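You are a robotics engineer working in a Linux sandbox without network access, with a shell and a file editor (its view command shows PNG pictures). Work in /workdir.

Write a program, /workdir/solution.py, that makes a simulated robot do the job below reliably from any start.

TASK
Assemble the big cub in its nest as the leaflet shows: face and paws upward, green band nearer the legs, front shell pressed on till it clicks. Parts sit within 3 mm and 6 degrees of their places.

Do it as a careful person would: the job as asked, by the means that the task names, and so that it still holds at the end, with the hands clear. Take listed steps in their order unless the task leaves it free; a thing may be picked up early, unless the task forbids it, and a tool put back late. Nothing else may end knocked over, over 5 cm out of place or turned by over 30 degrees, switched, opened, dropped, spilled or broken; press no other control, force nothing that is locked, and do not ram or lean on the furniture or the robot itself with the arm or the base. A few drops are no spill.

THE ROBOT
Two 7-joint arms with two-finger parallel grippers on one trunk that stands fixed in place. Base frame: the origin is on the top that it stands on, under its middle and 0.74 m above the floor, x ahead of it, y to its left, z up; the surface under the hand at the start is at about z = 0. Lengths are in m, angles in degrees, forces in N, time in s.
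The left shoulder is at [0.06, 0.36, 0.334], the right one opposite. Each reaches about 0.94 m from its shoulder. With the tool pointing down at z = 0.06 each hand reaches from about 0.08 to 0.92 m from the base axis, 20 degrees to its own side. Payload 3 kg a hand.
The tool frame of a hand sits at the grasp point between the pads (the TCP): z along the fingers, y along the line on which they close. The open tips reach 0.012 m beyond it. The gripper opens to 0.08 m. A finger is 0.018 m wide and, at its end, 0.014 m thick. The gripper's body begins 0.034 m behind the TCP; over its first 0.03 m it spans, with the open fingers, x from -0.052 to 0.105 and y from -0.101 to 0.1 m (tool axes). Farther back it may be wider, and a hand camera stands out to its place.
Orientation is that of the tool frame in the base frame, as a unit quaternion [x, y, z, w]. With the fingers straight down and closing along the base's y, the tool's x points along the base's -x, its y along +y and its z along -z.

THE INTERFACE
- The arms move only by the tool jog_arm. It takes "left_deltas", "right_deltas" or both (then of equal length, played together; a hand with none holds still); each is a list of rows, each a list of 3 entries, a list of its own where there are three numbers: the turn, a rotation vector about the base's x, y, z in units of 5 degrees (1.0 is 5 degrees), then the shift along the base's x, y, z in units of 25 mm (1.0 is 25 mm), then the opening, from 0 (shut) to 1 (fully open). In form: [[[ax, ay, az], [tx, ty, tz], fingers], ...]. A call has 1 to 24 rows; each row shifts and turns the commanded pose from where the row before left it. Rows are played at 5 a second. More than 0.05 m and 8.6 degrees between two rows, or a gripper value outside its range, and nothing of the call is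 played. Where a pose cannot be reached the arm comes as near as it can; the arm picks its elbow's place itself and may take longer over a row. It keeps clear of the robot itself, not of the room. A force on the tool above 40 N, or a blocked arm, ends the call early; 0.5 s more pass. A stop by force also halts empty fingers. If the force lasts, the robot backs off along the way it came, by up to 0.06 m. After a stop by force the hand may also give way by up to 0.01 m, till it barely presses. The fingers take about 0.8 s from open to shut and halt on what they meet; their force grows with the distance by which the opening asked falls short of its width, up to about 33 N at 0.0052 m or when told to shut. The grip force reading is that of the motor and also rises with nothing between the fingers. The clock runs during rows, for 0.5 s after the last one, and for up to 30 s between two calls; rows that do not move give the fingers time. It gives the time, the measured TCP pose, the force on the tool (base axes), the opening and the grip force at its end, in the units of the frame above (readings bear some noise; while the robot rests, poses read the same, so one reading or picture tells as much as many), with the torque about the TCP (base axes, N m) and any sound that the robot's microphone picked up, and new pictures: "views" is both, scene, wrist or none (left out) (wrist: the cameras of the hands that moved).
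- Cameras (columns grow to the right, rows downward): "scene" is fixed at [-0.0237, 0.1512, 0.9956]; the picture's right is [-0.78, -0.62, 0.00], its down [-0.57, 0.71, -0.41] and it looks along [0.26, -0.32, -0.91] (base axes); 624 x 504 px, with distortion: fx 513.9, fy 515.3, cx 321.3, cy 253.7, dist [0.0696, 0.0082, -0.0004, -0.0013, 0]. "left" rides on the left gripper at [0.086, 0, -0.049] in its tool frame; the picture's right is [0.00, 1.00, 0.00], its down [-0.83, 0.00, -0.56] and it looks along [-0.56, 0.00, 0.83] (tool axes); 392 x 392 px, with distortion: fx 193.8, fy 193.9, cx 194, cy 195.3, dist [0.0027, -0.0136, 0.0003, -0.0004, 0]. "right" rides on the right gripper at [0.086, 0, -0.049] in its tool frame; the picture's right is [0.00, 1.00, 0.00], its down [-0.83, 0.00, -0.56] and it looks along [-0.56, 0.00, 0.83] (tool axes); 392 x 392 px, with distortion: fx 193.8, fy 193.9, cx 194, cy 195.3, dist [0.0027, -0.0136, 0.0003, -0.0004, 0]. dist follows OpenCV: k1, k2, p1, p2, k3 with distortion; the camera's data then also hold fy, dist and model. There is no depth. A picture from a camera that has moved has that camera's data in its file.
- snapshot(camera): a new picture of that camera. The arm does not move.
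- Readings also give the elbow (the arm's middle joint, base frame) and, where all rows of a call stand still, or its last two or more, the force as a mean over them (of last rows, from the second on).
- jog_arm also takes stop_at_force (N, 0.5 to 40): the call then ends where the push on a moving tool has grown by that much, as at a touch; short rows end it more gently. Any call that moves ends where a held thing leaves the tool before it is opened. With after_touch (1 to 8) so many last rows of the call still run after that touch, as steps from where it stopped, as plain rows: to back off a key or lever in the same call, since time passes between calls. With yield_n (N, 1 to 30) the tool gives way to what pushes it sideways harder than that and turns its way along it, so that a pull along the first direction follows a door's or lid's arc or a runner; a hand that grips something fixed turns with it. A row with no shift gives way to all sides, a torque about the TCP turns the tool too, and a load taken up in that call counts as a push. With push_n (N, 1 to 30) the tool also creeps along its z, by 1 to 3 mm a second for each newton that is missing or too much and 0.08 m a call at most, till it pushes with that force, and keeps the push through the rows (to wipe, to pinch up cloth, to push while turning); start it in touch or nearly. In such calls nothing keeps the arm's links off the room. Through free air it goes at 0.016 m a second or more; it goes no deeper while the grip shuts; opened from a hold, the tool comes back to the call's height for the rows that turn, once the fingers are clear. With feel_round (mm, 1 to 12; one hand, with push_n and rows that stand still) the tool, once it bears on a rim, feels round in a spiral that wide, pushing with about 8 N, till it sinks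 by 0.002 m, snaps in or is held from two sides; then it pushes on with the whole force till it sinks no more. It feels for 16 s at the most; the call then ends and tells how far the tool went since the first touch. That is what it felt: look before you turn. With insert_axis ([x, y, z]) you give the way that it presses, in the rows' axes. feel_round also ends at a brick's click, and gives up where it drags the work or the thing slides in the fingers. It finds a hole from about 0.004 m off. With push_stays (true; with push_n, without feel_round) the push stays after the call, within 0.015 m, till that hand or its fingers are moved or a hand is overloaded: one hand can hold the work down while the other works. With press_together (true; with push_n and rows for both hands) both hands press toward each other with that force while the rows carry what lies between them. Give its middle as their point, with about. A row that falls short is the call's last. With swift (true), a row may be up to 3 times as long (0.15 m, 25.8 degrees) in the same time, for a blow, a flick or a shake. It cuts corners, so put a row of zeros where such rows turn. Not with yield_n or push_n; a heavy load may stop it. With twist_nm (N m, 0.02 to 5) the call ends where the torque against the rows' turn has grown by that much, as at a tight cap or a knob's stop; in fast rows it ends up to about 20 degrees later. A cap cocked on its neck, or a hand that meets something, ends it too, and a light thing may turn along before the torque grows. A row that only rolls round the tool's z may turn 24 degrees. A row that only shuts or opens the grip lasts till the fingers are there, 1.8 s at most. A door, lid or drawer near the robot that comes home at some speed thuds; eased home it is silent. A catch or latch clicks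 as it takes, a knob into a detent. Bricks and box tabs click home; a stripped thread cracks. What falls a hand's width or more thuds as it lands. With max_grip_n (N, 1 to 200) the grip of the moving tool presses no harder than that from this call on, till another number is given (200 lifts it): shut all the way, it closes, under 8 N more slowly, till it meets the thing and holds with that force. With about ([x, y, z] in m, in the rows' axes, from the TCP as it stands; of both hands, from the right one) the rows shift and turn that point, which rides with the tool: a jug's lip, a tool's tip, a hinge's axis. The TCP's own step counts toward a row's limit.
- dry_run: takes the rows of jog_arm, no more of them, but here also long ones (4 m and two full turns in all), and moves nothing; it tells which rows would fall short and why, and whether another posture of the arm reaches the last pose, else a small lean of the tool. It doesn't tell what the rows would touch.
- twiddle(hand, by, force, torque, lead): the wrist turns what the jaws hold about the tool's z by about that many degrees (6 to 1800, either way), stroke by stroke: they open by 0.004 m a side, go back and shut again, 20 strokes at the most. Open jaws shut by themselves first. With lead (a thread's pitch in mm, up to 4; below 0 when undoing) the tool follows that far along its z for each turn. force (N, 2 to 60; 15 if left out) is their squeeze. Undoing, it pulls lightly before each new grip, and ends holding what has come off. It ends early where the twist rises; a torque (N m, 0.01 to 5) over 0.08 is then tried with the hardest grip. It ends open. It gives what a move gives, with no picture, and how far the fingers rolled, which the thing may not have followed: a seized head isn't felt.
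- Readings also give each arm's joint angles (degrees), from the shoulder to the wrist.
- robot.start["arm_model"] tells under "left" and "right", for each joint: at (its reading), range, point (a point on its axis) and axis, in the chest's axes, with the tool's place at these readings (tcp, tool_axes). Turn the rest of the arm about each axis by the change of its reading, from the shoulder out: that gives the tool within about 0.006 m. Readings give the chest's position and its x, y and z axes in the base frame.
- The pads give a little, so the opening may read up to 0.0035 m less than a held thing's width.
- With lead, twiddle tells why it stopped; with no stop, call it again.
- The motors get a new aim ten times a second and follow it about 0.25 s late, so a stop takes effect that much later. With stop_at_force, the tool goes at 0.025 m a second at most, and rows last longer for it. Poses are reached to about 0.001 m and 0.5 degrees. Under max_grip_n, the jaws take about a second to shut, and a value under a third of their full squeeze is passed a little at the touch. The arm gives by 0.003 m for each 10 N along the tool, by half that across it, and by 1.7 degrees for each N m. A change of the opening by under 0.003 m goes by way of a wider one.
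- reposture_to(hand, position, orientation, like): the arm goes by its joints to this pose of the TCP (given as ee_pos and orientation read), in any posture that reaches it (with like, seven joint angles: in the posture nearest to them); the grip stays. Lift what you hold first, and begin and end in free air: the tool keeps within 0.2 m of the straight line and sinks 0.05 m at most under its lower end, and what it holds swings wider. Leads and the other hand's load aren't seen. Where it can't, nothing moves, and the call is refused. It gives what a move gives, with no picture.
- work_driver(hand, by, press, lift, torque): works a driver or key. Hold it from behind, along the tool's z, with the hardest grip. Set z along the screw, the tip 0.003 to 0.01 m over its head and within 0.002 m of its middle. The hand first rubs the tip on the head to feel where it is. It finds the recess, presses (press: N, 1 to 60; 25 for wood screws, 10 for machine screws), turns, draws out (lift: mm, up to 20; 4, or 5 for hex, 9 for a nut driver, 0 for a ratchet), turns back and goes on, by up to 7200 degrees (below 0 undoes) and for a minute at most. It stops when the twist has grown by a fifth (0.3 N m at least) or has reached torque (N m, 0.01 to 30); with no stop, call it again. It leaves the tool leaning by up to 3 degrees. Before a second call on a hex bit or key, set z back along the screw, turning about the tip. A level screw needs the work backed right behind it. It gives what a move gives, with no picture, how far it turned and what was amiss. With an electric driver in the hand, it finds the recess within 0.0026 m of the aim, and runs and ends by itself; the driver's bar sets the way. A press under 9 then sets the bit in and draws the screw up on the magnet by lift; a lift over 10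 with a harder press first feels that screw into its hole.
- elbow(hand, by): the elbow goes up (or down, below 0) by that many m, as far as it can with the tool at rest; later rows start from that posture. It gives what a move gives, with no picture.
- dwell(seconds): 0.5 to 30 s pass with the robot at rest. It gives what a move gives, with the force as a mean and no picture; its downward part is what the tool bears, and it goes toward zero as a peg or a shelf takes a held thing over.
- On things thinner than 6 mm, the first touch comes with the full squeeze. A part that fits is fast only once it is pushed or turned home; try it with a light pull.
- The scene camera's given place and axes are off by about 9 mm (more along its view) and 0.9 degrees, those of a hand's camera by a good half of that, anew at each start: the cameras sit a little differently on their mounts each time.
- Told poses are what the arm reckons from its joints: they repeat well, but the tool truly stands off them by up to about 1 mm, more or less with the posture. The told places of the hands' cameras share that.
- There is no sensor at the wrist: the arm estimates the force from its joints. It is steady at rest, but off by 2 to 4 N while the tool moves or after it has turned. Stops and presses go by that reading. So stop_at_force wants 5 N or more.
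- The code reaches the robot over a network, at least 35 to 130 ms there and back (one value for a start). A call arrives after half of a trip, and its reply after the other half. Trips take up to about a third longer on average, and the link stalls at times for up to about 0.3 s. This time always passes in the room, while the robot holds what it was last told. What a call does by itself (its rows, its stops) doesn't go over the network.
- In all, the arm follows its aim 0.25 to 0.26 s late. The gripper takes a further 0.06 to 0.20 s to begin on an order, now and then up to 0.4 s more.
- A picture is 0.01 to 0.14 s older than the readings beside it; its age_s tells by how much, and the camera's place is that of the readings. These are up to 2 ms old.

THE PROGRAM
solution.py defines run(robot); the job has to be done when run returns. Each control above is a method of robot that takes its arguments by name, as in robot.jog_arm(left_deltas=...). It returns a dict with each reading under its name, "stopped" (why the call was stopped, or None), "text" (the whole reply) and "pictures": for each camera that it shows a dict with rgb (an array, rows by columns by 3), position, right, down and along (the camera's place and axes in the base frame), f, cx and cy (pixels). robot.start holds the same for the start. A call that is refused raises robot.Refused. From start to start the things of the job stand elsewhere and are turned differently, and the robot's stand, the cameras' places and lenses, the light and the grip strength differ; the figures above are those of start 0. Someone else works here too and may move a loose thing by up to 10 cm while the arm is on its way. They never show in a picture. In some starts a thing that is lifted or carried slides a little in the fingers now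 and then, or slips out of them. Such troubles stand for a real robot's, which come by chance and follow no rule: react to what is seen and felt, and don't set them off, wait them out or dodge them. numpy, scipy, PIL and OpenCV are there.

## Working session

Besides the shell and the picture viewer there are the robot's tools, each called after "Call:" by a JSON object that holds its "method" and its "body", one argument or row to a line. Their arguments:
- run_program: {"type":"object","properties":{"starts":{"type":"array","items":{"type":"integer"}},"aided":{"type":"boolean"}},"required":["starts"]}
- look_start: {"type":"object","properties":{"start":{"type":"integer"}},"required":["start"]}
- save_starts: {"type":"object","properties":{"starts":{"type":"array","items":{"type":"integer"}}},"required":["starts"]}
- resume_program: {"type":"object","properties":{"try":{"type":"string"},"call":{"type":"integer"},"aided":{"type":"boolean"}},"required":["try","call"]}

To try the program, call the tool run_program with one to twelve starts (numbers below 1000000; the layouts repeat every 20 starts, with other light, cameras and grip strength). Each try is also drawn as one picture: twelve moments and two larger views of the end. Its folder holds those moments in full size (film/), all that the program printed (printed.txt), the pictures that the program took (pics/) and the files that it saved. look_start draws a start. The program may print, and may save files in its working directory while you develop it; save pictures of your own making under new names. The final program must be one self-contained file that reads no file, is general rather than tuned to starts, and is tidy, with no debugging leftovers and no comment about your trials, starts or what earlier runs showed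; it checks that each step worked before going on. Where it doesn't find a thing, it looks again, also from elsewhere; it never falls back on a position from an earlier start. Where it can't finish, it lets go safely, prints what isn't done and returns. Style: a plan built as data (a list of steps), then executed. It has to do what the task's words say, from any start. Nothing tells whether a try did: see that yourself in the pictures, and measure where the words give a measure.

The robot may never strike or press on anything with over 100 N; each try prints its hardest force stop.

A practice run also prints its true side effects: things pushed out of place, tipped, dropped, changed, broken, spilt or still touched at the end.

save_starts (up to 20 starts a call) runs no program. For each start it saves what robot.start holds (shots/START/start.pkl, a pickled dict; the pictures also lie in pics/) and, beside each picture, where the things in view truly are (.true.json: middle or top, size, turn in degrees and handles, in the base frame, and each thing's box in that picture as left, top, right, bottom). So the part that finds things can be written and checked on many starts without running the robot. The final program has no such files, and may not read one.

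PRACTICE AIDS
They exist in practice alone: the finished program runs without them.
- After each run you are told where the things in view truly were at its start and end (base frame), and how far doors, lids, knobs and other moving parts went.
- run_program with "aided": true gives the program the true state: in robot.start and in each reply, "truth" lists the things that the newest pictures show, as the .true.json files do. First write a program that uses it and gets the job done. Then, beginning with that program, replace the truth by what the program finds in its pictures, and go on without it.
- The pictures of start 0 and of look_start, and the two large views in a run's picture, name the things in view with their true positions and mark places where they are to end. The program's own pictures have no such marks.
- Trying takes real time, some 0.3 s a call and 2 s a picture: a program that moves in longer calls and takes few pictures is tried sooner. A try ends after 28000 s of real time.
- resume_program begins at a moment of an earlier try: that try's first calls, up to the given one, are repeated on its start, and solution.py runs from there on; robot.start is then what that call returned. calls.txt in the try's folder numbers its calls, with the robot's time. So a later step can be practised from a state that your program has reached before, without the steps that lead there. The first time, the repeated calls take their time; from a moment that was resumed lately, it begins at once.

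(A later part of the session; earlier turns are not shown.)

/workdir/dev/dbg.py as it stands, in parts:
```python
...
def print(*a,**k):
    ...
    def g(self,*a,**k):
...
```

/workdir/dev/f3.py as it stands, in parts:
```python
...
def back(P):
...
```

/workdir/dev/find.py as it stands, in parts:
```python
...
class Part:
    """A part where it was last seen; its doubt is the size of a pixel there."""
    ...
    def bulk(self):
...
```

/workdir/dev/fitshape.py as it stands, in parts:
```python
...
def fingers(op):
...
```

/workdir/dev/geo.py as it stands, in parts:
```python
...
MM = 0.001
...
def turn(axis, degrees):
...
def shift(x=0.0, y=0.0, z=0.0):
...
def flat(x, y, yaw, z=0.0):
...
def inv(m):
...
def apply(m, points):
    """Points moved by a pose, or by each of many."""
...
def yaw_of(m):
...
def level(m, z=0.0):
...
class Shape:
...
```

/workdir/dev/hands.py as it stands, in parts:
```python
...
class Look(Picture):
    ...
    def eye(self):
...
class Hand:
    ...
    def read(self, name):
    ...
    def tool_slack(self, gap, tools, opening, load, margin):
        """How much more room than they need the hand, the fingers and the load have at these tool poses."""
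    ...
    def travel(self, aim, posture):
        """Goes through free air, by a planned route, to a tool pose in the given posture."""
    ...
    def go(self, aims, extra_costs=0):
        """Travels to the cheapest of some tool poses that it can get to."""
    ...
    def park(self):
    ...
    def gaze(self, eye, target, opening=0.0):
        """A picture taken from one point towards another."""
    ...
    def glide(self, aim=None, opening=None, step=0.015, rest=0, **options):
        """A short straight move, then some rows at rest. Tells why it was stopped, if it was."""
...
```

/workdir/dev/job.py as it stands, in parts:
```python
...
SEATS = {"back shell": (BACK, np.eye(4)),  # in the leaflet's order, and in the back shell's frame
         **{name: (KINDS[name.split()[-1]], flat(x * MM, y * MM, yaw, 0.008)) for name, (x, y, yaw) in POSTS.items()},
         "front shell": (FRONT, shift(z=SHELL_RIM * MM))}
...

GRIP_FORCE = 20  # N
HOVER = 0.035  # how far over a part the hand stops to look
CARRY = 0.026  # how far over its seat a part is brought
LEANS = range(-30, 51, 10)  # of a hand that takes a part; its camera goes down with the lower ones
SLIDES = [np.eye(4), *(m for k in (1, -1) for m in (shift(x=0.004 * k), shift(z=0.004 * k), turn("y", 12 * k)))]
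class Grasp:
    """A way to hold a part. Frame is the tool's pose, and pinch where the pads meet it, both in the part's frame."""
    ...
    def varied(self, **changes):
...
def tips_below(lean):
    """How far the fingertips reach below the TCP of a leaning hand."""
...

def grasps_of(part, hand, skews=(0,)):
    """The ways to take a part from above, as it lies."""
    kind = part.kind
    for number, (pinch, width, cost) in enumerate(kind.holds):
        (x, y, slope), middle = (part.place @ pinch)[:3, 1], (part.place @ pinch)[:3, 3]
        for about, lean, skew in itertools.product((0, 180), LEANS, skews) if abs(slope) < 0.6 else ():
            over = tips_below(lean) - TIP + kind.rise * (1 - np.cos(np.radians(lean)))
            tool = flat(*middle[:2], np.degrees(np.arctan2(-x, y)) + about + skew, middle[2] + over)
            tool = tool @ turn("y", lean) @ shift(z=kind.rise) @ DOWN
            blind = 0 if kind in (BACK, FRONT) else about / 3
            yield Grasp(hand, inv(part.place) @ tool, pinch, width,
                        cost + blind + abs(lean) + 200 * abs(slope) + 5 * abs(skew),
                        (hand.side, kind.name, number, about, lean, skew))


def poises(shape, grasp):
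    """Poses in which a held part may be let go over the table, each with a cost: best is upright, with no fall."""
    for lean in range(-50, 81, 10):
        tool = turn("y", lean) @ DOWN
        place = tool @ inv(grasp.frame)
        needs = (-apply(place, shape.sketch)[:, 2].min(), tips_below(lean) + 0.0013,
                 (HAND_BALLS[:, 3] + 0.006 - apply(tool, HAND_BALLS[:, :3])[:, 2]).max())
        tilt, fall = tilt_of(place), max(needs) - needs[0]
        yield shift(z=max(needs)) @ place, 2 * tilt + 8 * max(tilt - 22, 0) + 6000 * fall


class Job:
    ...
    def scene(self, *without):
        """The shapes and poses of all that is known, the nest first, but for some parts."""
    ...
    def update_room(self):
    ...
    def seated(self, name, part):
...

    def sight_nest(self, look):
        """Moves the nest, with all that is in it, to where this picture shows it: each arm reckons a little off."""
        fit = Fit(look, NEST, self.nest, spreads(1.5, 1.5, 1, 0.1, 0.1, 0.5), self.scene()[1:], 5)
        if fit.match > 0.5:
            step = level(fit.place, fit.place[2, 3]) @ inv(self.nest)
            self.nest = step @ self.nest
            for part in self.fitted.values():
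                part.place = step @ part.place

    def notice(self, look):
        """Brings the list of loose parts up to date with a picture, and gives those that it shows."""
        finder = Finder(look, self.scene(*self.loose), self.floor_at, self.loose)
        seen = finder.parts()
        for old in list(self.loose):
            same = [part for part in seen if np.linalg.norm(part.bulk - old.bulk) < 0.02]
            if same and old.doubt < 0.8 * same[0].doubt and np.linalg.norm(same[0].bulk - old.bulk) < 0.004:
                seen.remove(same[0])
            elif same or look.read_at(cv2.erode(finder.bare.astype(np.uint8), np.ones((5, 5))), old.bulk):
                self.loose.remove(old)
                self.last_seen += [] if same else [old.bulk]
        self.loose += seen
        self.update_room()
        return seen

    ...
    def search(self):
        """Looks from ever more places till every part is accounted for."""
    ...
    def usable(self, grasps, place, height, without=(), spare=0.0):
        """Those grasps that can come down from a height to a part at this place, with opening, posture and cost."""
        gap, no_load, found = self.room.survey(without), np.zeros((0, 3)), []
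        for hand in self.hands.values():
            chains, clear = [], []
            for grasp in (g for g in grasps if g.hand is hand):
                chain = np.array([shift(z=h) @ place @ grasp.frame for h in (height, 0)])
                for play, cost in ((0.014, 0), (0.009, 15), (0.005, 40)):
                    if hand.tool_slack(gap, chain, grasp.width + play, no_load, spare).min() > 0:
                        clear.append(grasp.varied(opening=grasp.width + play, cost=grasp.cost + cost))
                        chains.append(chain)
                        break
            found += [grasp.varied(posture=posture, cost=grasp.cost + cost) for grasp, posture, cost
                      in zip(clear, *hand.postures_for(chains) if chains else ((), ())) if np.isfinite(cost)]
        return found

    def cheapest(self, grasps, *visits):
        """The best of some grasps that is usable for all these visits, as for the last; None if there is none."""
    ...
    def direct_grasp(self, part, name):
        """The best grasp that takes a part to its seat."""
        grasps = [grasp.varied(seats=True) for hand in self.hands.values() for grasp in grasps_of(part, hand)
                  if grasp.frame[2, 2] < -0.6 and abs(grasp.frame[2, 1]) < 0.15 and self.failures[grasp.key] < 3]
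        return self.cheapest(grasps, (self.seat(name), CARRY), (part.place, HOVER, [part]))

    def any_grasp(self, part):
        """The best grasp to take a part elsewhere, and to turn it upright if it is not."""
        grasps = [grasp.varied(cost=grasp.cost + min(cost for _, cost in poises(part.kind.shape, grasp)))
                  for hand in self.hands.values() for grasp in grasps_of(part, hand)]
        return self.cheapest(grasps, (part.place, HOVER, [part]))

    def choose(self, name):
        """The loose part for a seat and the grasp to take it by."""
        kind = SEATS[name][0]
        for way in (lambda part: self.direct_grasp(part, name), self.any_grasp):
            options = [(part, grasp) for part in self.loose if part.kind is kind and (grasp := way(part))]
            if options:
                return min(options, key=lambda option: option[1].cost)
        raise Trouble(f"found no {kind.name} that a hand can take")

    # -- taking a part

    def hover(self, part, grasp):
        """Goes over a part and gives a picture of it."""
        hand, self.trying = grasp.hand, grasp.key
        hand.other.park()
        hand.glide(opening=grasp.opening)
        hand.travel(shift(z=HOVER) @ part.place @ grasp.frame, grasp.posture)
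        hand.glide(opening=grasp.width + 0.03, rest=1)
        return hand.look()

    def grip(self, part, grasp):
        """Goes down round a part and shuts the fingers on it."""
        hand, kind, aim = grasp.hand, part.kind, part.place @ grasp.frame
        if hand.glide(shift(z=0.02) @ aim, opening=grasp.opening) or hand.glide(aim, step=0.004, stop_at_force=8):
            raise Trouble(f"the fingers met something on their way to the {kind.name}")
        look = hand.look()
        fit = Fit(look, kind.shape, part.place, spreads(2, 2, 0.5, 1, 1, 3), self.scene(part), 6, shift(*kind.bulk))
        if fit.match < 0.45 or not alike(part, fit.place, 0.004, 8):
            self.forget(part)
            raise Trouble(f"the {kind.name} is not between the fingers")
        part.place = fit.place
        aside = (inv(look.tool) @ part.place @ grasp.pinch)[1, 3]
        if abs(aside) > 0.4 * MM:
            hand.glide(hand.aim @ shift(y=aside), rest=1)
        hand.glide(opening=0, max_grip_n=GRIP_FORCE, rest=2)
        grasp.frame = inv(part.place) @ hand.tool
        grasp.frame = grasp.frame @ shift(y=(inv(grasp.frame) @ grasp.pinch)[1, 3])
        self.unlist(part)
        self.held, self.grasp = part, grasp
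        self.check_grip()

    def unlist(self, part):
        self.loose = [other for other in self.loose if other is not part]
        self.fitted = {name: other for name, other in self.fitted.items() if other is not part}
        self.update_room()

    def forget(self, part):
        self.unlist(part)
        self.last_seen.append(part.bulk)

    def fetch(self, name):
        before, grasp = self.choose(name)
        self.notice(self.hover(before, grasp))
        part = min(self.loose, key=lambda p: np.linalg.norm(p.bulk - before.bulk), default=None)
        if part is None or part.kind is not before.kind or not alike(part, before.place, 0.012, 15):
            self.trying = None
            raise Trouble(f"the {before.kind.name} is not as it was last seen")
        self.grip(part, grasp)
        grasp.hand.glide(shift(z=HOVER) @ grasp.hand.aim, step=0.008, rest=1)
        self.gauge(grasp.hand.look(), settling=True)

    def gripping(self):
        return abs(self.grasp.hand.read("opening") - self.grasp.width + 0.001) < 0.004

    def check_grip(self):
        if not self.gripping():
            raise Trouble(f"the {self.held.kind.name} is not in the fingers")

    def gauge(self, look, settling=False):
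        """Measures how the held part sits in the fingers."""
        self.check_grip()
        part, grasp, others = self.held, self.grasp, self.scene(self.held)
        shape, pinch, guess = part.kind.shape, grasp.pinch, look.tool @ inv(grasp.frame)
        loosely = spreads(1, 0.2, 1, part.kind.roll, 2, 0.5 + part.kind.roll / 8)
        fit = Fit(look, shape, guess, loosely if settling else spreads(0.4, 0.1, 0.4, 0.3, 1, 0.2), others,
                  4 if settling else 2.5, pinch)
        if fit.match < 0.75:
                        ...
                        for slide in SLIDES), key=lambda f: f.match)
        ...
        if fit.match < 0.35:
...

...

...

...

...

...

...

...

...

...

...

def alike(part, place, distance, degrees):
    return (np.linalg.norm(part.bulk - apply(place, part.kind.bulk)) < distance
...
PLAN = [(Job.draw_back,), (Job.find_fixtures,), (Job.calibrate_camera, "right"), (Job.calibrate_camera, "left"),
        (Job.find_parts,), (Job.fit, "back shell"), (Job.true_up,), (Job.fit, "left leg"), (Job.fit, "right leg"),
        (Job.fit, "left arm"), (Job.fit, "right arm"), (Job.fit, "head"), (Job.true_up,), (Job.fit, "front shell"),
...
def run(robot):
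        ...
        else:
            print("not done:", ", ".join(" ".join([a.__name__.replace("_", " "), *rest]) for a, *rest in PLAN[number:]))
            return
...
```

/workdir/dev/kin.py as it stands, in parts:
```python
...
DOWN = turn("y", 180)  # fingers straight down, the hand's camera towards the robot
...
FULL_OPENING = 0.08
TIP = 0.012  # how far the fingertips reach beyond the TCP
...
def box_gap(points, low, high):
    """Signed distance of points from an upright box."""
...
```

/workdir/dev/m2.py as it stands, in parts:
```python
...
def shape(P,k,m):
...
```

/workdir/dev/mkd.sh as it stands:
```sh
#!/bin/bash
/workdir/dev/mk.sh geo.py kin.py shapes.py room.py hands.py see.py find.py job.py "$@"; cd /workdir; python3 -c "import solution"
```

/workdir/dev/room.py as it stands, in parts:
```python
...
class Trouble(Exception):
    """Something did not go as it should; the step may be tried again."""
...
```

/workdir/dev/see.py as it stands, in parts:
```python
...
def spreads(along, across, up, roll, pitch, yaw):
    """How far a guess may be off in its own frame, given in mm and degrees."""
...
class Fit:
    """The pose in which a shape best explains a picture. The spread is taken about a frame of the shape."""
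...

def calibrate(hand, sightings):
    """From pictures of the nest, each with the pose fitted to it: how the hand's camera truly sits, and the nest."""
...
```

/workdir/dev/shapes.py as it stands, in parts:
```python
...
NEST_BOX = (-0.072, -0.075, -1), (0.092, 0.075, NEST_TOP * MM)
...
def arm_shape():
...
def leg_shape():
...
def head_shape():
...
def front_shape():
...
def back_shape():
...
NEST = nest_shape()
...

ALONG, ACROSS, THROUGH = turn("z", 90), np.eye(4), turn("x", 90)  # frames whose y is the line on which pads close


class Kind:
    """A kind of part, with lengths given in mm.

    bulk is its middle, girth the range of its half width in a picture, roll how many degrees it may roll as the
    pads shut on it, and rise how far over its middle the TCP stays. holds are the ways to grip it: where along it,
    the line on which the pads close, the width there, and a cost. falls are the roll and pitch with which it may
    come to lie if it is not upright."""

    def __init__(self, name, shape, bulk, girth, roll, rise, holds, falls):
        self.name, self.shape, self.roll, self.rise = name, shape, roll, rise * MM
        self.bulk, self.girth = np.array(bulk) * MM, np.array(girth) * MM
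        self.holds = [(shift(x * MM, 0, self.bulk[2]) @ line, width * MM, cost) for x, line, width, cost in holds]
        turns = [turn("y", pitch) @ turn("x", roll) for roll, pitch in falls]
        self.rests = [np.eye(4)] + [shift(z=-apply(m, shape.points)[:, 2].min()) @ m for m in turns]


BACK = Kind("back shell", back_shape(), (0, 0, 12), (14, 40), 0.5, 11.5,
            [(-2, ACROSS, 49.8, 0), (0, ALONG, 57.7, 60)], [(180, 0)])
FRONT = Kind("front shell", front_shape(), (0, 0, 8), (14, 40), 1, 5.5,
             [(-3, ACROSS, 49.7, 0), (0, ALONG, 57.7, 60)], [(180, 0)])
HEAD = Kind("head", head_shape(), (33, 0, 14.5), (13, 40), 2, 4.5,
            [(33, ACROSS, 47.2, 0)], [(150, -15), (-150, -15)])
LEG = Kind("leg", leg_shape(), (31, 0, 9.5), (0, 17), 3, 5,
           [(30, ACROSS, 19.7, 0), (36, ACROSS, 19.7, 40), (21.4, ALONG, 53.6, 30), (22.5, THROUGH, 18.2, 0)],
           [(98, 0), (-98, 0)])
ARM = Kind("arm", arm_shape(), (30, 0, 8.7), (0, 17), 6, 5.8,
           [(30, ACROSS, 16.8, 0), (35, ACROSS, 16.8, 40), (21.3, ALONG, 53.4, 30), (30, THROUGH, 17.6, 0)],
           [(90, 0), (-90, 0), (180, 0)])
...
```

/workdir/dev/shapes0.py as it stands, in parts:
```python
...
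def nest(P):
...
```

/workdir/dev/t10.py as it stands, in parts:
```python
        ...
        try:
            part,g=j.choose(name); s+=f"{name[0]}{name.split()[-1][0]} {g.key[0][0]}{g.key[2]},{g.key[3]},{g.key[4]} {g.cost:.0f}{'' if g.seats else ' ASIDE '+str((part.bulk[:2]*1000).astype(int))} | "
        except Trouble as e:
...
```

```bash
cd /workdir/dev; python3 - <<'E'
s=open('shapes.py').read()
s=s[:s.index("ALONG, ACROSS, THROUGH")]+'''class Kind:
    """A kind of part, with lengths given in mm.

    bulk is its middle, girth the range of its half width in a picture, roll how many degrees it may roll as the
    pads shut on it, and rise how far over its middle the TCP stays. holds are the ways to grip it for its seat:
    where along it, how far turned from straight across, and a cost. grips are all the places along it where it can
    be gripped, and falls the roll and pitch with which it may come to lie if it is not upright."""

    def __init__(self, name, shape, bulk, girth, roll, rise, holds, grips, falls):
        self.name, self.shape, self.roll, self.rise, self.holds = name, shape, roll, rise * MM, holds
        self.bulk, self.girth = np.array(bulk) * MM, np.array(girth) * MM
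        skews = (0, 20, -20, 40, -40) + ((65, -65) if girth[0] else ())
        self.any_holds = [(grips[0], 90, 30)] + [(x, skew, 3 * abs(x - grips[0]) + 2.5 * abs(skew))
                                                 for x in grips for skew in skews]
        turns = [turn("y", pitch) @ turn("x", roll) for roll, pitch in falls]
        self.rests = [np.eye(4)] + [shift(z=-apply(m, shape.points)[:, 2].min()) @ m for m in turns]


BACK = Kind("back shell", back_shape(), (0, 0, 12), (14, 40), 0.5, 11.5, [(-2, 0, 0), (0, 90, 60)], [0], [(180, 0)])
FRONT = Kind("front shell", front_shape(), (0, 0, 8), (14, 40), 1, 5.5, [(-3, 0, 0), (0, 90, 60)], [0], [(180, 0)])
HEAD = Kind("head", head_shape(), (33, 0, 14.5), (13, 40), 2, 4.5, [(33, 0, 0)], [33], [(150, -15), (-150, -15)])
LEG = Kind("leg", leg_shape(), (31, 0, 9.5), (0, 17), 3, 5, [(30, 0, 0), (36, 0, 40)], [30, 20, 43, 2],
           [(98, 0), (-98, 0)])
ARM = Kind("arm", arm_shape(), (30, 0, 8.7), (0, 17), 6, 5.8, [(30, 0, 0), (35, 0, 40)], [30, 20, 43, 2],
           [(90, 0), (-90, 0), (180, 0)])
KINDS = {kind.name: kind for kind in (BACK, FRONT, HEAD, LEG, ARM)}
'''
open('shapes.py','w').write(s)
s=open('job.py').read()
a=s.index("def grasps_of"); b=s.index("def poises")
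s=s[:a]+'''def grasps_of(part, holds, hands):
    """The ways to take a part from above, as it lies."""
    kind, into = part.kind, inv(part.place)
    for x, skew, cost in holds:
        middle = apply(part.place, (x * MM, 0, kind.bulk[2]))
        pinch = into @ flat(*middle[:2], yaw_of(part.place) + skew, middle[2])
        points = apply(inv(pinch), kind.shape.points)
        sides = points[np.abs(points[:, 0]) < 0.01, 1]
        pinch = pinch @ shift(y=(sides.min() + sides.max()) / 2)
        for about, lean in itertools.product((0, 180), LEANS):
            over = tips_below(lean) - TIP + kind.rise * (1 - np.cos(np.radians(lean)))
            frame = pinch @ flat(0, 0, about, over) @ turn("y", lean) @ shift(z=kind.rise) @ DOWN
            blind = 0 if kind in (BACK, FRONT) else about / 3
            yield from (Grasp(hand, frame, pinch, np.ptp(sides), cost + blind + abs(lean),
                              (hand.side, kind.name, x, skew, about, lean)) for hand in hands)


'''+s[b:]
s=s.replace('''grasp.varied(seats=True) for hand in self.hands.values() for grasp in grasps_of(part, hand)
''','''grasp.varied(seats=True) for grasp in grasps_of(part, part.kind.holds, self.hands.values())
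''')
s=s.replace('''                  for hand in self.hands.values() for grasp in grasps_of(part, hand)]''','''                  for grasp in grasps_of(part, part.kind.any_holds, self.hands.values())]''')
s=s.replace('''                    if hand.tool_slack(gap, chain, grasp.width + play, no_load, spare).min() > 0:
                        clear.append(grasp.varied(opening=grasp.width + play, cost=grasp.cost + cost))''','''                    opening = min(grasp.width + play, FULL_OPENING)
                    if hand.tool_slack(gap, chain, opening, no_load, spare).min() > 0:
                        clear.append(grasp.varied(opening=opening, cost=grasp.cost + cost))''')
open('job.py','w').write(s)
s=open('t10.py').read()
s=s.replace("{g.key[2]},{g.key[3]},{g.key[4]}","{g.key[2]},{g.key[3]},{g.key[4]},{g.key[5]}")
s=s.replace('''s+=f"{name[0]}{name.split()[-1][0]} ''','''s+='' if g.seats and g.cost<60 else f"{name[0]}{name.split()[-1][0]} ''')
open('t10.py','w').write(s)
E
export OMP_NUM_THREADS=1 OPENBLAS_NUM_THREADS=1; (python3 t10.py 0 1 2 3 4 5 6 7 8 9 > /tmp/a.txt 2>&1 &  python3 t10.py 10 11 12 13 14 15 16 17 18 19 > /tmp/b.txt 2>&1; wait); cat /tmp/a.txt /tmp/b.txt
```

```text
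0: ra l2,0,0,-30 138 ASIDE [ 120 -259] |  9
1:  6
2:  7
3:  6
4: ra l2,0,0,10 101 ASIDE [309 -58] | hh l33,-20,0,-10 134 ASIDE [107   4] |  10
5: bs r-2,0,0,40 87 | la l30,0,0,-30 113 | ra l30,90,0,0 35 ASIDE [ 218 -236] | hh l33,20,180,50 193 ASIDE [193 378] |  11
6: rl l36,0,0,40 151 | ra l30,0,0,-10 85 |  9
7: hh l33,90,0,40 77 ASIDE [237 341] |  7
8: ra l20,0,0,-30 101 ASIDE [  93 -242] |  9
9:  6
10: ra l30,0,0,-20 68 |  6
11: rl r30,20,0,0 53 ASIDE [396   1] |  8
12: bs r0,90,180,-10 103 | ra l30,90,0,10 48 ASIDE [401  62] |  10
13: bs r0,90,0,-10 100 | hh l33,0,180,-10 143 |  7
14: bs r-2,0,180,30 76 | la l30,90,0,10 47 ASIDE [ 394 -111] | right arm NONE [] |  7
15: bs r-2,0,180,-10 77 | ll l30,0,0,-20 98 | rl l30,0,180,30 217 | la l30,0,0,0 81 | ra l30,0,180,-10 136 | hh r33,0,0,30 113 |  6
16: hh l33,0,0,-10 87 |  8
17: ra l30,90,0,-10 88 ASIDE [121  27] | hh l33,-40,0,50 192 ASIDE [ 99 222] |  12
18: bs r0,90,0,0 111 |  7
19: bs r0,90,0,-10 83 |  7
```

```bash
cd /workdir/dev; python3 - <<'E'
s=open('job.py').read()
a=s.index("    def sight_nest("); b=s.index("    def notice(")
s=s[:a]+'''    def sight_nest(self, look):
        """Moves the nest, with all that is in it, to where this picture shows it: each arm reckons a little off."""
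        items = [(NEST, self.nest), *(part.item for part in self.fitted.values())]
        whole = Shape([(apply(inv(self.nest) @ m, s.points) / MM, s.faces, s.paint) for s, m in items])
        others = self.scene(*self.fitted.values())[1:]
        fit = best_fit(0.7, (Fit(look, whole, self.nest, spreads(mm, mm, mm * 0.7, 0.1, 0.1, 0.5), others, reach)
                             for mm, reach in ((1.5, 5), (4, 14))))
        if fit.match > 0.45:
            step = level(fit.place, fit.place[2, 3]) @ inv(self.nest)
            self.nest = step @ self.nest
            for part in self.fitted.values():
                part.place = step @ part.place
        return fit.match > 0.45

'''+s[b:]
a=s.index("    # -- taking a part"); b=s.index("def alike(")
s=s[:a]+'''    # -- taking a part

    def hover(self, part, grasp):
        """Goes over a part and gives a picture of it."""
        hand, self.trying = grasp.hand, grasp.key
        hand.other.park()
        hand.glide(opening=grasp.opening)
        hand.travel(shift(z=HOVER) @ part.place @ grasp.frame, grasp.posture)
        hand.glide(opening=grasp.width + 0.03, rest=1)
        return hand.look()

    def grip(self, part, grasp):
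        """Goes down round a part and shuts the fingers on it."""
        hand, kind, aim = grasp.hand, part.kind, part.place @ grasp.frame
        if hand.glide(shift(z=0.02) @ aim, opening=grasp.opening) or hand.glide(aim, step=0.004, stop_at_force=8):
            raise Trouble(f"the fingers met something on their way to the {kind.name}")
        look = hand.look()
        fit = Fit(look, kind.shape, part.place, spreads(2, 2, 0.5, 1, 1, 3), self.scene(part), 6, grasp.pinch)
        if grasp.seats and (fit.match < 0.45 or not alike(part, fit.place, 0.004, 8)):
            raise Trouble(f"the {kind.name} is not between the fingers")
        part.place = fit.place if fit.match > 0.45 else part.place
        aside = (inv(look.tool) @ part.place @ grasp.pinch)[1, 3]
        if abs(aside) > 0.4 * MM:
            hand.glide(hand.aim @ shift(y=aside), rest=1)
        hand.glide(opening=0, max_grip_n=GRIP_FORCE, rest=2)
        grasp.frame = inv(part.place) @ hand.tool
        grasp.frame = grasp.frame @ shift(y=(inv(grasp.frame) @ grasp.pinch)[1, 3])
        swings = [grasp.pinch @ turn("z", a) @ inv(grasp.pinch) for a in ((0,) if grasp.seats else (0, -30, 30))]
        hand.load = apply(inv(grasp.frame) @ np.array(swings), kind.shape.sketch).reshape(-1, 3)
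        self.unlist(part)
        self.held, self.grasp = part, grasp
        self.check_grip()

    def unlist(self, part):
        self.loose = [other for other in self.loose if other is not part]
        self.fitted = {name: other for name, other in self.fitted.items() if other is not part}
        self.update_room()

    def fetch(self, name):
        before, grasp = self.choose(name)
        self.notice(self.hover(before, grasp))
        part = min(self.loose, key=lambda p: np.linalg.norm(p.bulk - before.bulk), default=None)
        if part is None or part.kind is not before.kind or not alike(part, before.place, 0.012, 15):
            self.trying = None
            raise Trouble(f"the {before.kind.name} is not as it was last seen")
        self.grip(part, grasp)
        grasp.hand.glide(shift(z=HOVER) @ grasp.hand.aim, step=0.008, rest=1)
        self.check_grip()
        if grasp.seats:
            self.gauge(grasp.hand.look(), settling=True)

    def gripping(self):
        opening, width = self.grasp.hand.read("opening"), self.grasp.width
        return (width - 0.005 if self.grasp.seats else 0.003) < opening < width + 0.003

    def check_grip(self):
        if not self.gripping():
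            raise Trouble(f"the {self.held.kind.name} is not in the fingers")

    def gauge(self, look, settling=False):
        """Measures where the held part is, and takes note if it has shifted in the fingers."""
        self.check_grip()
        part, grasp, others = self.held, self.grasp, self.scene(self.held)
        shape, pinch, guess = part.kind.shape, grasp.pinch, look.tool @ inv(grasp.frame)
        loosely = spreads(1, 0.2, 1, part.kind.roll, 2, 0.5 + part.kind.roll / 8)
        fit = Fit(look, shape, guess, loosely if settling else spreads(0.4, 0.1, 0.4, 0.3, 1, 0.2), others,
                  4 if settling else 2.5, pinch)
        if fit.match < 0.75:
            slid = best_fit(0.85, (Fit(look, shape, guess @ pinch @ slide @ inv(pinch), loosely * (3, 1, 3, 1, 3, 1),
                                       others, 6, pinch) for slide in SLIDES))
            fit, settling = (slid, True) if slid.match > fit.match + 0.15 else (fit, settling)
        if fit.match < 0.35:
            grasp.seats = False
            raise Trouble(f"cannot see how the {part.kind.name} sits in the fingers")
        part.place = fit.place
        if settling:
            grasp.frame = inv(fit.place) @ look.tool
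            grasp.hand.load = apply(inv(grasp.frame), shape.sketch)

    # -- putting it in

    def sight_seat(self, name, look):
        if not self.sight_nest(look):
            raise Trouble("cannot see the nest")
        if name != "back shell":
            shell = self.fitted["back shell"]
            fit = Fit(look, BACK.shape, shell.place, spreads(0.5, 0.5, 0.1, 0.1, 0.1, 0.7), self.scene(shell), 3)
            shell.place = level(fit.place, self.seat("back shell")[2, 3]) if fit.match > 0.4 else shell.place
        return self.seat(name)

    def deliver(self, name):
        part, grasp, hand = self.held, self.grasp, self.grasp.hand
        fits = grasp.seats and part.kind is SEATS[name][0] and self.failures[grasp.key] < 3
        reach = fits and self.cheapest([grasp], (self.seat(name), CARRY, (), -0.0015))
        if not reach:
            return self.set_aside()
        self.trying = grasp.key
        hand.travel(shift(z=CARRY) @ self.seat(name) @ grasp.frame, reach.posture)
        hand.glide(rest=1)
        for height in (0.016, 0.009, 0.009):
            look = hand.look()
            self.gauge(look)
            seat = self.sight_seat(name, look)
            if hand.glide(seat @ shift(z=height) @ inv(part.place) @ hand.aim, step=0.004, rest=2, stop_at_force=10):
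                raise Trouble(f"the {part.kind.name} did not get to its seat")
        self.lower(0.009, press=name == "front shell")
        if not self.clicked:
            self.gauge(hand.look(), settling=True)
            if not alike(part, seat, 0.0035, 10):
                raise Trouble(f"the {part.kind.name} does not go down onto its seat")
        self.fitted[name], part.place = part, seat
        self.verify(self.release(reach.opening))
        if name not in self.fitted:
            raise Trouble(f"the {name} did not stay on its seat")

    def lower(self, depth, press=False):
        """Lowers the held part till it bears, or presses it home."""
        hand = self.grasp.hand
        top, idle = hand.aim, hand.read("ft_force")[2]
        for down in depth + np.r_[-5, -2, 0:12 if press else 2] * MM:
            hand.glide(shift(z=-down) @ top, step=0.004, rest=2)
            if not self.clicked:
                self.check_grip()
            if hand.read("ft_force")[2] - idle > (4 if not press else 8 if self.clicked else 25):
                break

    def release(self, opening):
        """Lets go, rises, and gives a picture from there."""
        hand = self.grasp.hand
        hand.glide(opening=opening, rest=2)
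        hand.load, self.held, self.grasp = hand.load[:0], None, None
        hand.glide(shift(z=HOVER) @ hand.aim, step=0.008)
        hand.glide(opening=opening + 0.03, rest=1)
        return hand.look()

    def inspect(self, look):
        """Measures in a picture how the parts put in so far lie, and tells of each that shows whether it is seated."""
        verdicts = {}
        self.sight_nest(look)
        for name in [name for name in SEATS if name in self.fitted]:
            part, others = self.fitted[name], self.scene(self.fitted[name])
            spread = spreads(0.7, 0.7, 0.3, 0.5, 0.5, 2) if part.kind is BACK else spreads(0.7, 0.7, 1, 2, 2, 3)
            fit = best_fit(0.7, (Fit(look, part.kind.shape, part.place @ turn("z", yaw), spread, others, 5)
                                 for yaw in (0, 5, -5, 10, -10)))
            if fit.seen > 60:
                verdicts[name] = fit.match > 0.5 and self.seated(name, Part(part.kind, fit.place))
                if verdicts[name]:
                    part.place = level(fit.place, self.seat(name)[2, 3]) if part.kind is BACK else fit.place
        self.update_room()
        return verdicts

    def verify(self, look=None):
        """Checks the parts put in so far, from more sides if in doubt, and strikes off those that are not seated."""
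        doubts = {name for name in self.fitted if name != "back shell" or len(self.fitted) == 1}
        if look is not None:
            doubts &= {name for name, seated in self.inspect(look).items() if not seated}
        hand, middle = min(self.hands.values(), key=lambda hand: hand.parked), self.nest[:3, 3]
        for offset in CUB_VIEWS:
            if doubts:
                with contextlib.suppress(Trouble):
                    verdicts = self.inspect(hand.gaze(middle + offset, middle + (0.02, 0, 0.02), opening=FULL_OPENING))
                    doubts -= {name for name, seated in verdicts.items() if seated}
        for name in doubts:
            print(f"the {name} is off its seat")
            if not self.clicked:
                self.last_seen.append(self.fitted[name].bulk)
                self.unlist(self.fitted[name])

    def set_aside(self):
        """Puts the held part down on a free patch of the table, as nearly upright as the hand can turn it."""
        grasp, hand, kind = self.grasp, self.grasp.hand, self.held.kind
        spots = np.mgrid[0.16:self.leaflet[0, 3] - 0.06:0.03, -0.27:0.28:0.03, 0:1].reshape(3, -1).T
        free = np.minimum.reduce([box_gap(apply(inv(self.nest), spots), *NEST_BOX) - 0.02,
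                                  np.linalg.norm(np.abs(spots) - (0.06, 0.36, 0), axis=1) - 0.18,
                                  self.leaflet[0, 3] - spots[:, 0] - 0.05,
                                  *(np.linalg.norm(spots - p.bulk, axis=1) - 0.035 for p in self.loose)])
        costs = 4000 * np.maximum(0.06 - free, 0) + 100 * np.linalg.norm(spots - self.held.bulk, axis=1)
        offers = []
        for place, cost in poises(kind.shape, grasp):
            tool = shift(*-apply(place, kind.bulk)[:2]) @ place @ grasp.frame
            offers += [grasp.varied(frame=flat(*spots[k, :2], yaw) @ tool, key=None,
                                    cost=cost + costs[k] + hand.rng.uniform(0, 30))
                       for k in np.argsort(costs)[:10] for yaw in range(0, 360, 45)]
        reach = self.cheapest(offers, (np.eye(4), HOVER))
        if reach is None:
            raise Trouble(f"found no room to put the {kind.name} down")
        hand.travel(shift(z=HOVER) @ reach.frame, reach.posture)
        self.check_grip()
        if not hand.glide(shift(z=0.009) @ reach.frame, step=0.004, rest=2, stop_at_force=8):
            self.lower(0.008)
        self.last_seen.append(hand.tool[:3, 3])
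        self.notice(self.release(hand.read("opening") + 0.014))

    def fit(self, name):
        """Puts a part on its seat, after any earlier one that has come off again."""
        for _ in range(2 * len(SEATS)):
            empty = [seat for seat in list(SEATS)[:list(SEATS).index(name) + 1] if seat not in self.fitted]
            if not empty:
                return
            if self.held is not None:
                self.deliver(empty[0])
                continue
            self.search()
            part = next((part for part in self.loose if self.seated(empty[0], part)), None)
            if part is None:
                self.fetch(empty[0])
            else:
                self.unlist(part)
                self.fitted[empty[0]] = part
        raise Trouble(f"the {name} is still not in")

    def straighten(self, name):
        """Turns a part on its seat till it points the right way."""
        part = self.fitted[name]
        grasps = [grasp.varied(seats=True) for grasp in grasps_of(part, part.kind.holds, self.hands.values())]
        grasp = self.cheapest(grasps, (part.place, HOVER, [part]))
        if grasp and self.inspect(self.hover(part, grasp)).get(name) and abs(self.skew(name)) > 1.5:
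            self.grip(part, grasp)
            self.fitted[name] = part
            step = part.place @ turn("z", -self.skew(name)) @ inv(part.place)
            grasp.hand.glide(step @ grasp.hand.aim, step=0.001, rest=2, stop_at_force=10)
            part.place = step @ part.place
            self.verify(self.release(grasp.opening))

    def true_up(self):
        self.verify()
        for name in SEATS:
            for _ in range(2):
                if name in self.fitted and name != "front shell" and abs(self.skew(name)) > (2.5 if name == "back shell" else 3):
                    print(f"the {name} is turned by {self.skew(name):.1f} degrees")
                    self.straighten(name)

    def press_home(self):
        """If the front shell has not clicked yet: presses on it with the fingertips."""
        self.fit("front shell")
        if self.clicked:
            return
        top, hand = self.fitted["front shell"].place @ shift(z=0.0172 + TIP), min(self.hands.values(), key=lambda h: h.parked)
        hand.glide(opening=0, rest=2)
        hand.go([shift(z=0.02) @ top @ turn("z", yaw) @ DOWN for yaw in range(0, 360, 45)])
        hand.glide(shift(z=-0.014) @ hand.aim, step=0.004, rest=2, stop_at_force=10)
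        start, idle = hand.aim, hand.read("ft_force")[2]
        for down in np.r_[2:21:2] * MM:
            if not self.clicked and hand.read("ft_force")[2] - idle < 25:
                hand.glide(shift(z=-down) @ start, step=0.004, rest=2)
        hand.glide(shift(z=HOVER) @ start, step=0.008)
        if not self.clicked:
            self.loose.append(self.fitted.pop("front shell"))
            self.fetch("front shell")
            self.set_aside()
            self.verify()
            raise Trouble("the front shell did not click")

    def stand_clear(self):
        for hand in self.hands.values():
            hand.park()

    def recover(self):
        """After trouble: finds out whether a part is still held, and brings the hands up."""
        self.failures.update([self.trying] if self.trying else [])
        self.trying = None
        for hand in self.hands.values():
            hand.aim = hand.tool
        if self.held is not None:
            hand = self.grasp.hand
            hand.glide(rest=4)
            if self.held in self.fitted.values():
                self.verify(self.release(self.grasp.opening))
            elif not self.gripping():
                self.last_seen.append(hand.tool[:3, 3])
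                self.notice(self.release(max(hand.read("opening") + 0.005, 0.02)))
        for hand in self.hands.values():
            if hand.aim[2, 3] < 0.06:
                hand.glide(shift(z=HOVER) @ hand.aim, step=0.008)

    def give_up(self):
        """Puts down what is held, and draws the hands back."""
        for action in (Job.set_aside, Job.set_aside, Job.let_go, Job.stand_clear):
            if self.held is not None or action is Job.stand_clear:
                with contextlib.suppress(Trouble):
                    action(self)

    def let_go(self):
        hand = self.grasp.hand
        hand.glide(shift(z=0.02 - hand.tool[2, 3]) @ hand.tool, step=0.008, stop_at_force=6)
        self.release(hand.read("opening") + 0.01)


'''+s[b:]
s=s.replace('''            print("not done:"''','''            job.give_up()
            print("not done:"''')
s=s.replace('''GRIP_FORCE = 20''','''CUB_VIEWS = [(-0.03, 0.0, 0.17), (0.0, 0.07, 0.16), (0.0, -0.07, 0.16)]

GRIP_FORCE = 20''').replace("middle\n\nCUB_VIEWS","middle\nCUB_VIEWS")
s=s.replace('''"back shell"), (Job.true_up,), (Job.fit, "left leg")''','''"back shell"), (Job.true_up,), (Job.fit, "left leg")''')
open('job.py','w').write(s)

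s=open('see.py').read()
s=s.replace('''def calibrate(hand''','''def best_fit(enough, fits):
    """The first of some fits whose match is good enough, or else the best."""
    best = None
    for fit in fits:
        best = fit if best is None or fit.match > best.match else best
        if best.match > enough:
            break
    return best


def calibrate(hand''')
open('see.py','w').write(s)
E
cat t5.py; grep -n "notice" ../runs/017_start0/out.txt | sed -n '5,9p' | cut -c1-260;  grep -n "look [0-9]* " ../runs/017_start0/out.txt | sed -n '17,30p'
```

```text
from view import *
import find
run=sys.argv[1]
def fixtures(p): return [(NEST,p['nest']),(LEAFLET,p['leaflet']@turn('y',LEAFLET_LEAN))]+[(KINDS[n.split()[-1] if n.split()[-1] in KINDS else n].shape,m) for n,m in p['fitted'].items()]
oi=Finder.identify; orf=Finder.refine
def ident(s,px,g):
    r=oi(s,px,g); print(' identify',px,round(g*1000,1),r and (r.kind.name,fmt(r.place))); return r
def ref(s,part):
    a=fmt(part.place); r=orf(s,part); print("   refine",a,part.kind.name,fmt(part.place),round(r),round(part.doubt*1000,2)); return r
Finder.identify=ident; Finder.refine=ref
of=find.Fit
class F2(of):
    def __init__(s,*a,**k): of.__init__(s,*a,**k); print('     m',round(s.match,2),round(s.seen))
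find.Fit=F2
ims=[]
for n in sys.argv[2:]:
    k=getlook(run,int(n)); p=k.p; print('look',n)
    f=Finder(k,fixtures(p),lambda pt:NEST_TOP*MM*(box_gap(apply(inv(p['nest']),pt*(1,1,0)),*NEST_BOX)<0),[Part(KINDS[n],m) for n,m in p["loose"]] if len(sys.argv[0]) and not __import__("os").environ.get("NOEXP") else [])
    ims.append(np.hstack([np.clip(k.rgb[:,:,::-1],0,255),np.dstack([f.signs[...,0],f.open*0.3,f.bare*0.5])*255]).astype(np.uint8))
    f.parts()
cv2.imwrite('/tmp/v.png',np.vstack(ims))
127: 148.2 c97    notice 21 [('head', '[ 234.3 -174.3   -0.1] [-153.4   -0.1    0.1]', 1.0), ('leg', '[ 316.2 -186.5    0.1] [96.3 -0.  -0. ]', 2.5)] missing []
138: 166.0 c105    notice 22 [('leg', '[ 319.  -191.3   -0.2] [97.9 -0.4 -0. ]', 5.0)] missing []
198: 205.4 c134    notice 30 [('head', '[ 235.2 -174.3   -0.1] [-153.4    0.2   -0.1]', 0.8)] missing []
212: 222.1 c143    notice 32 [('arm', '[ 126.7 -229.3   -0.1] [-97.7  -0.2  -0.1]', 1.4), ('arm', '[382.9  68.2   0. ] [-14.3  -0.1  -0. ]', 1.6)] missing ['leg']
221: 236.6 c150    notice 33 [('arm', '[382.9  68.5   0. ] [-14.4  -0.2  -0.1]', 1.5), ('arm', '[ 125.9 -229.2   -0.2] [-97.7  -0.5  -0.2]', 1.2)] missing ['leg']
93: 112.9 c76 look 16 fit/deliver right
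100: 119.2 c80 look 17 deliver/release right
106: 129.0 c84 look 18 fetch/hover right
110: 135.2 c87 look 19 fetch/grip right
115: 140.1 c91 look 20 fit/fetch right
125: 148.2 c97 look 21 recover/release right
136: 166.0 c105 look 22 fetch/hover left
141: 169.8 c108 look 23 fetch/grip left
146: 173.6 c111 look 24 fit/fetch left
155: 179.0 c116 look 25 fit/deliver left
162: 181.9 c118 look 26 fit/deliver left
169: 184.6 c120 look 27 fit/deliver left
180: 191.8 c126 look 28 fit/deliver left
188: 197.6 c130 look 29 deliver/release left
```

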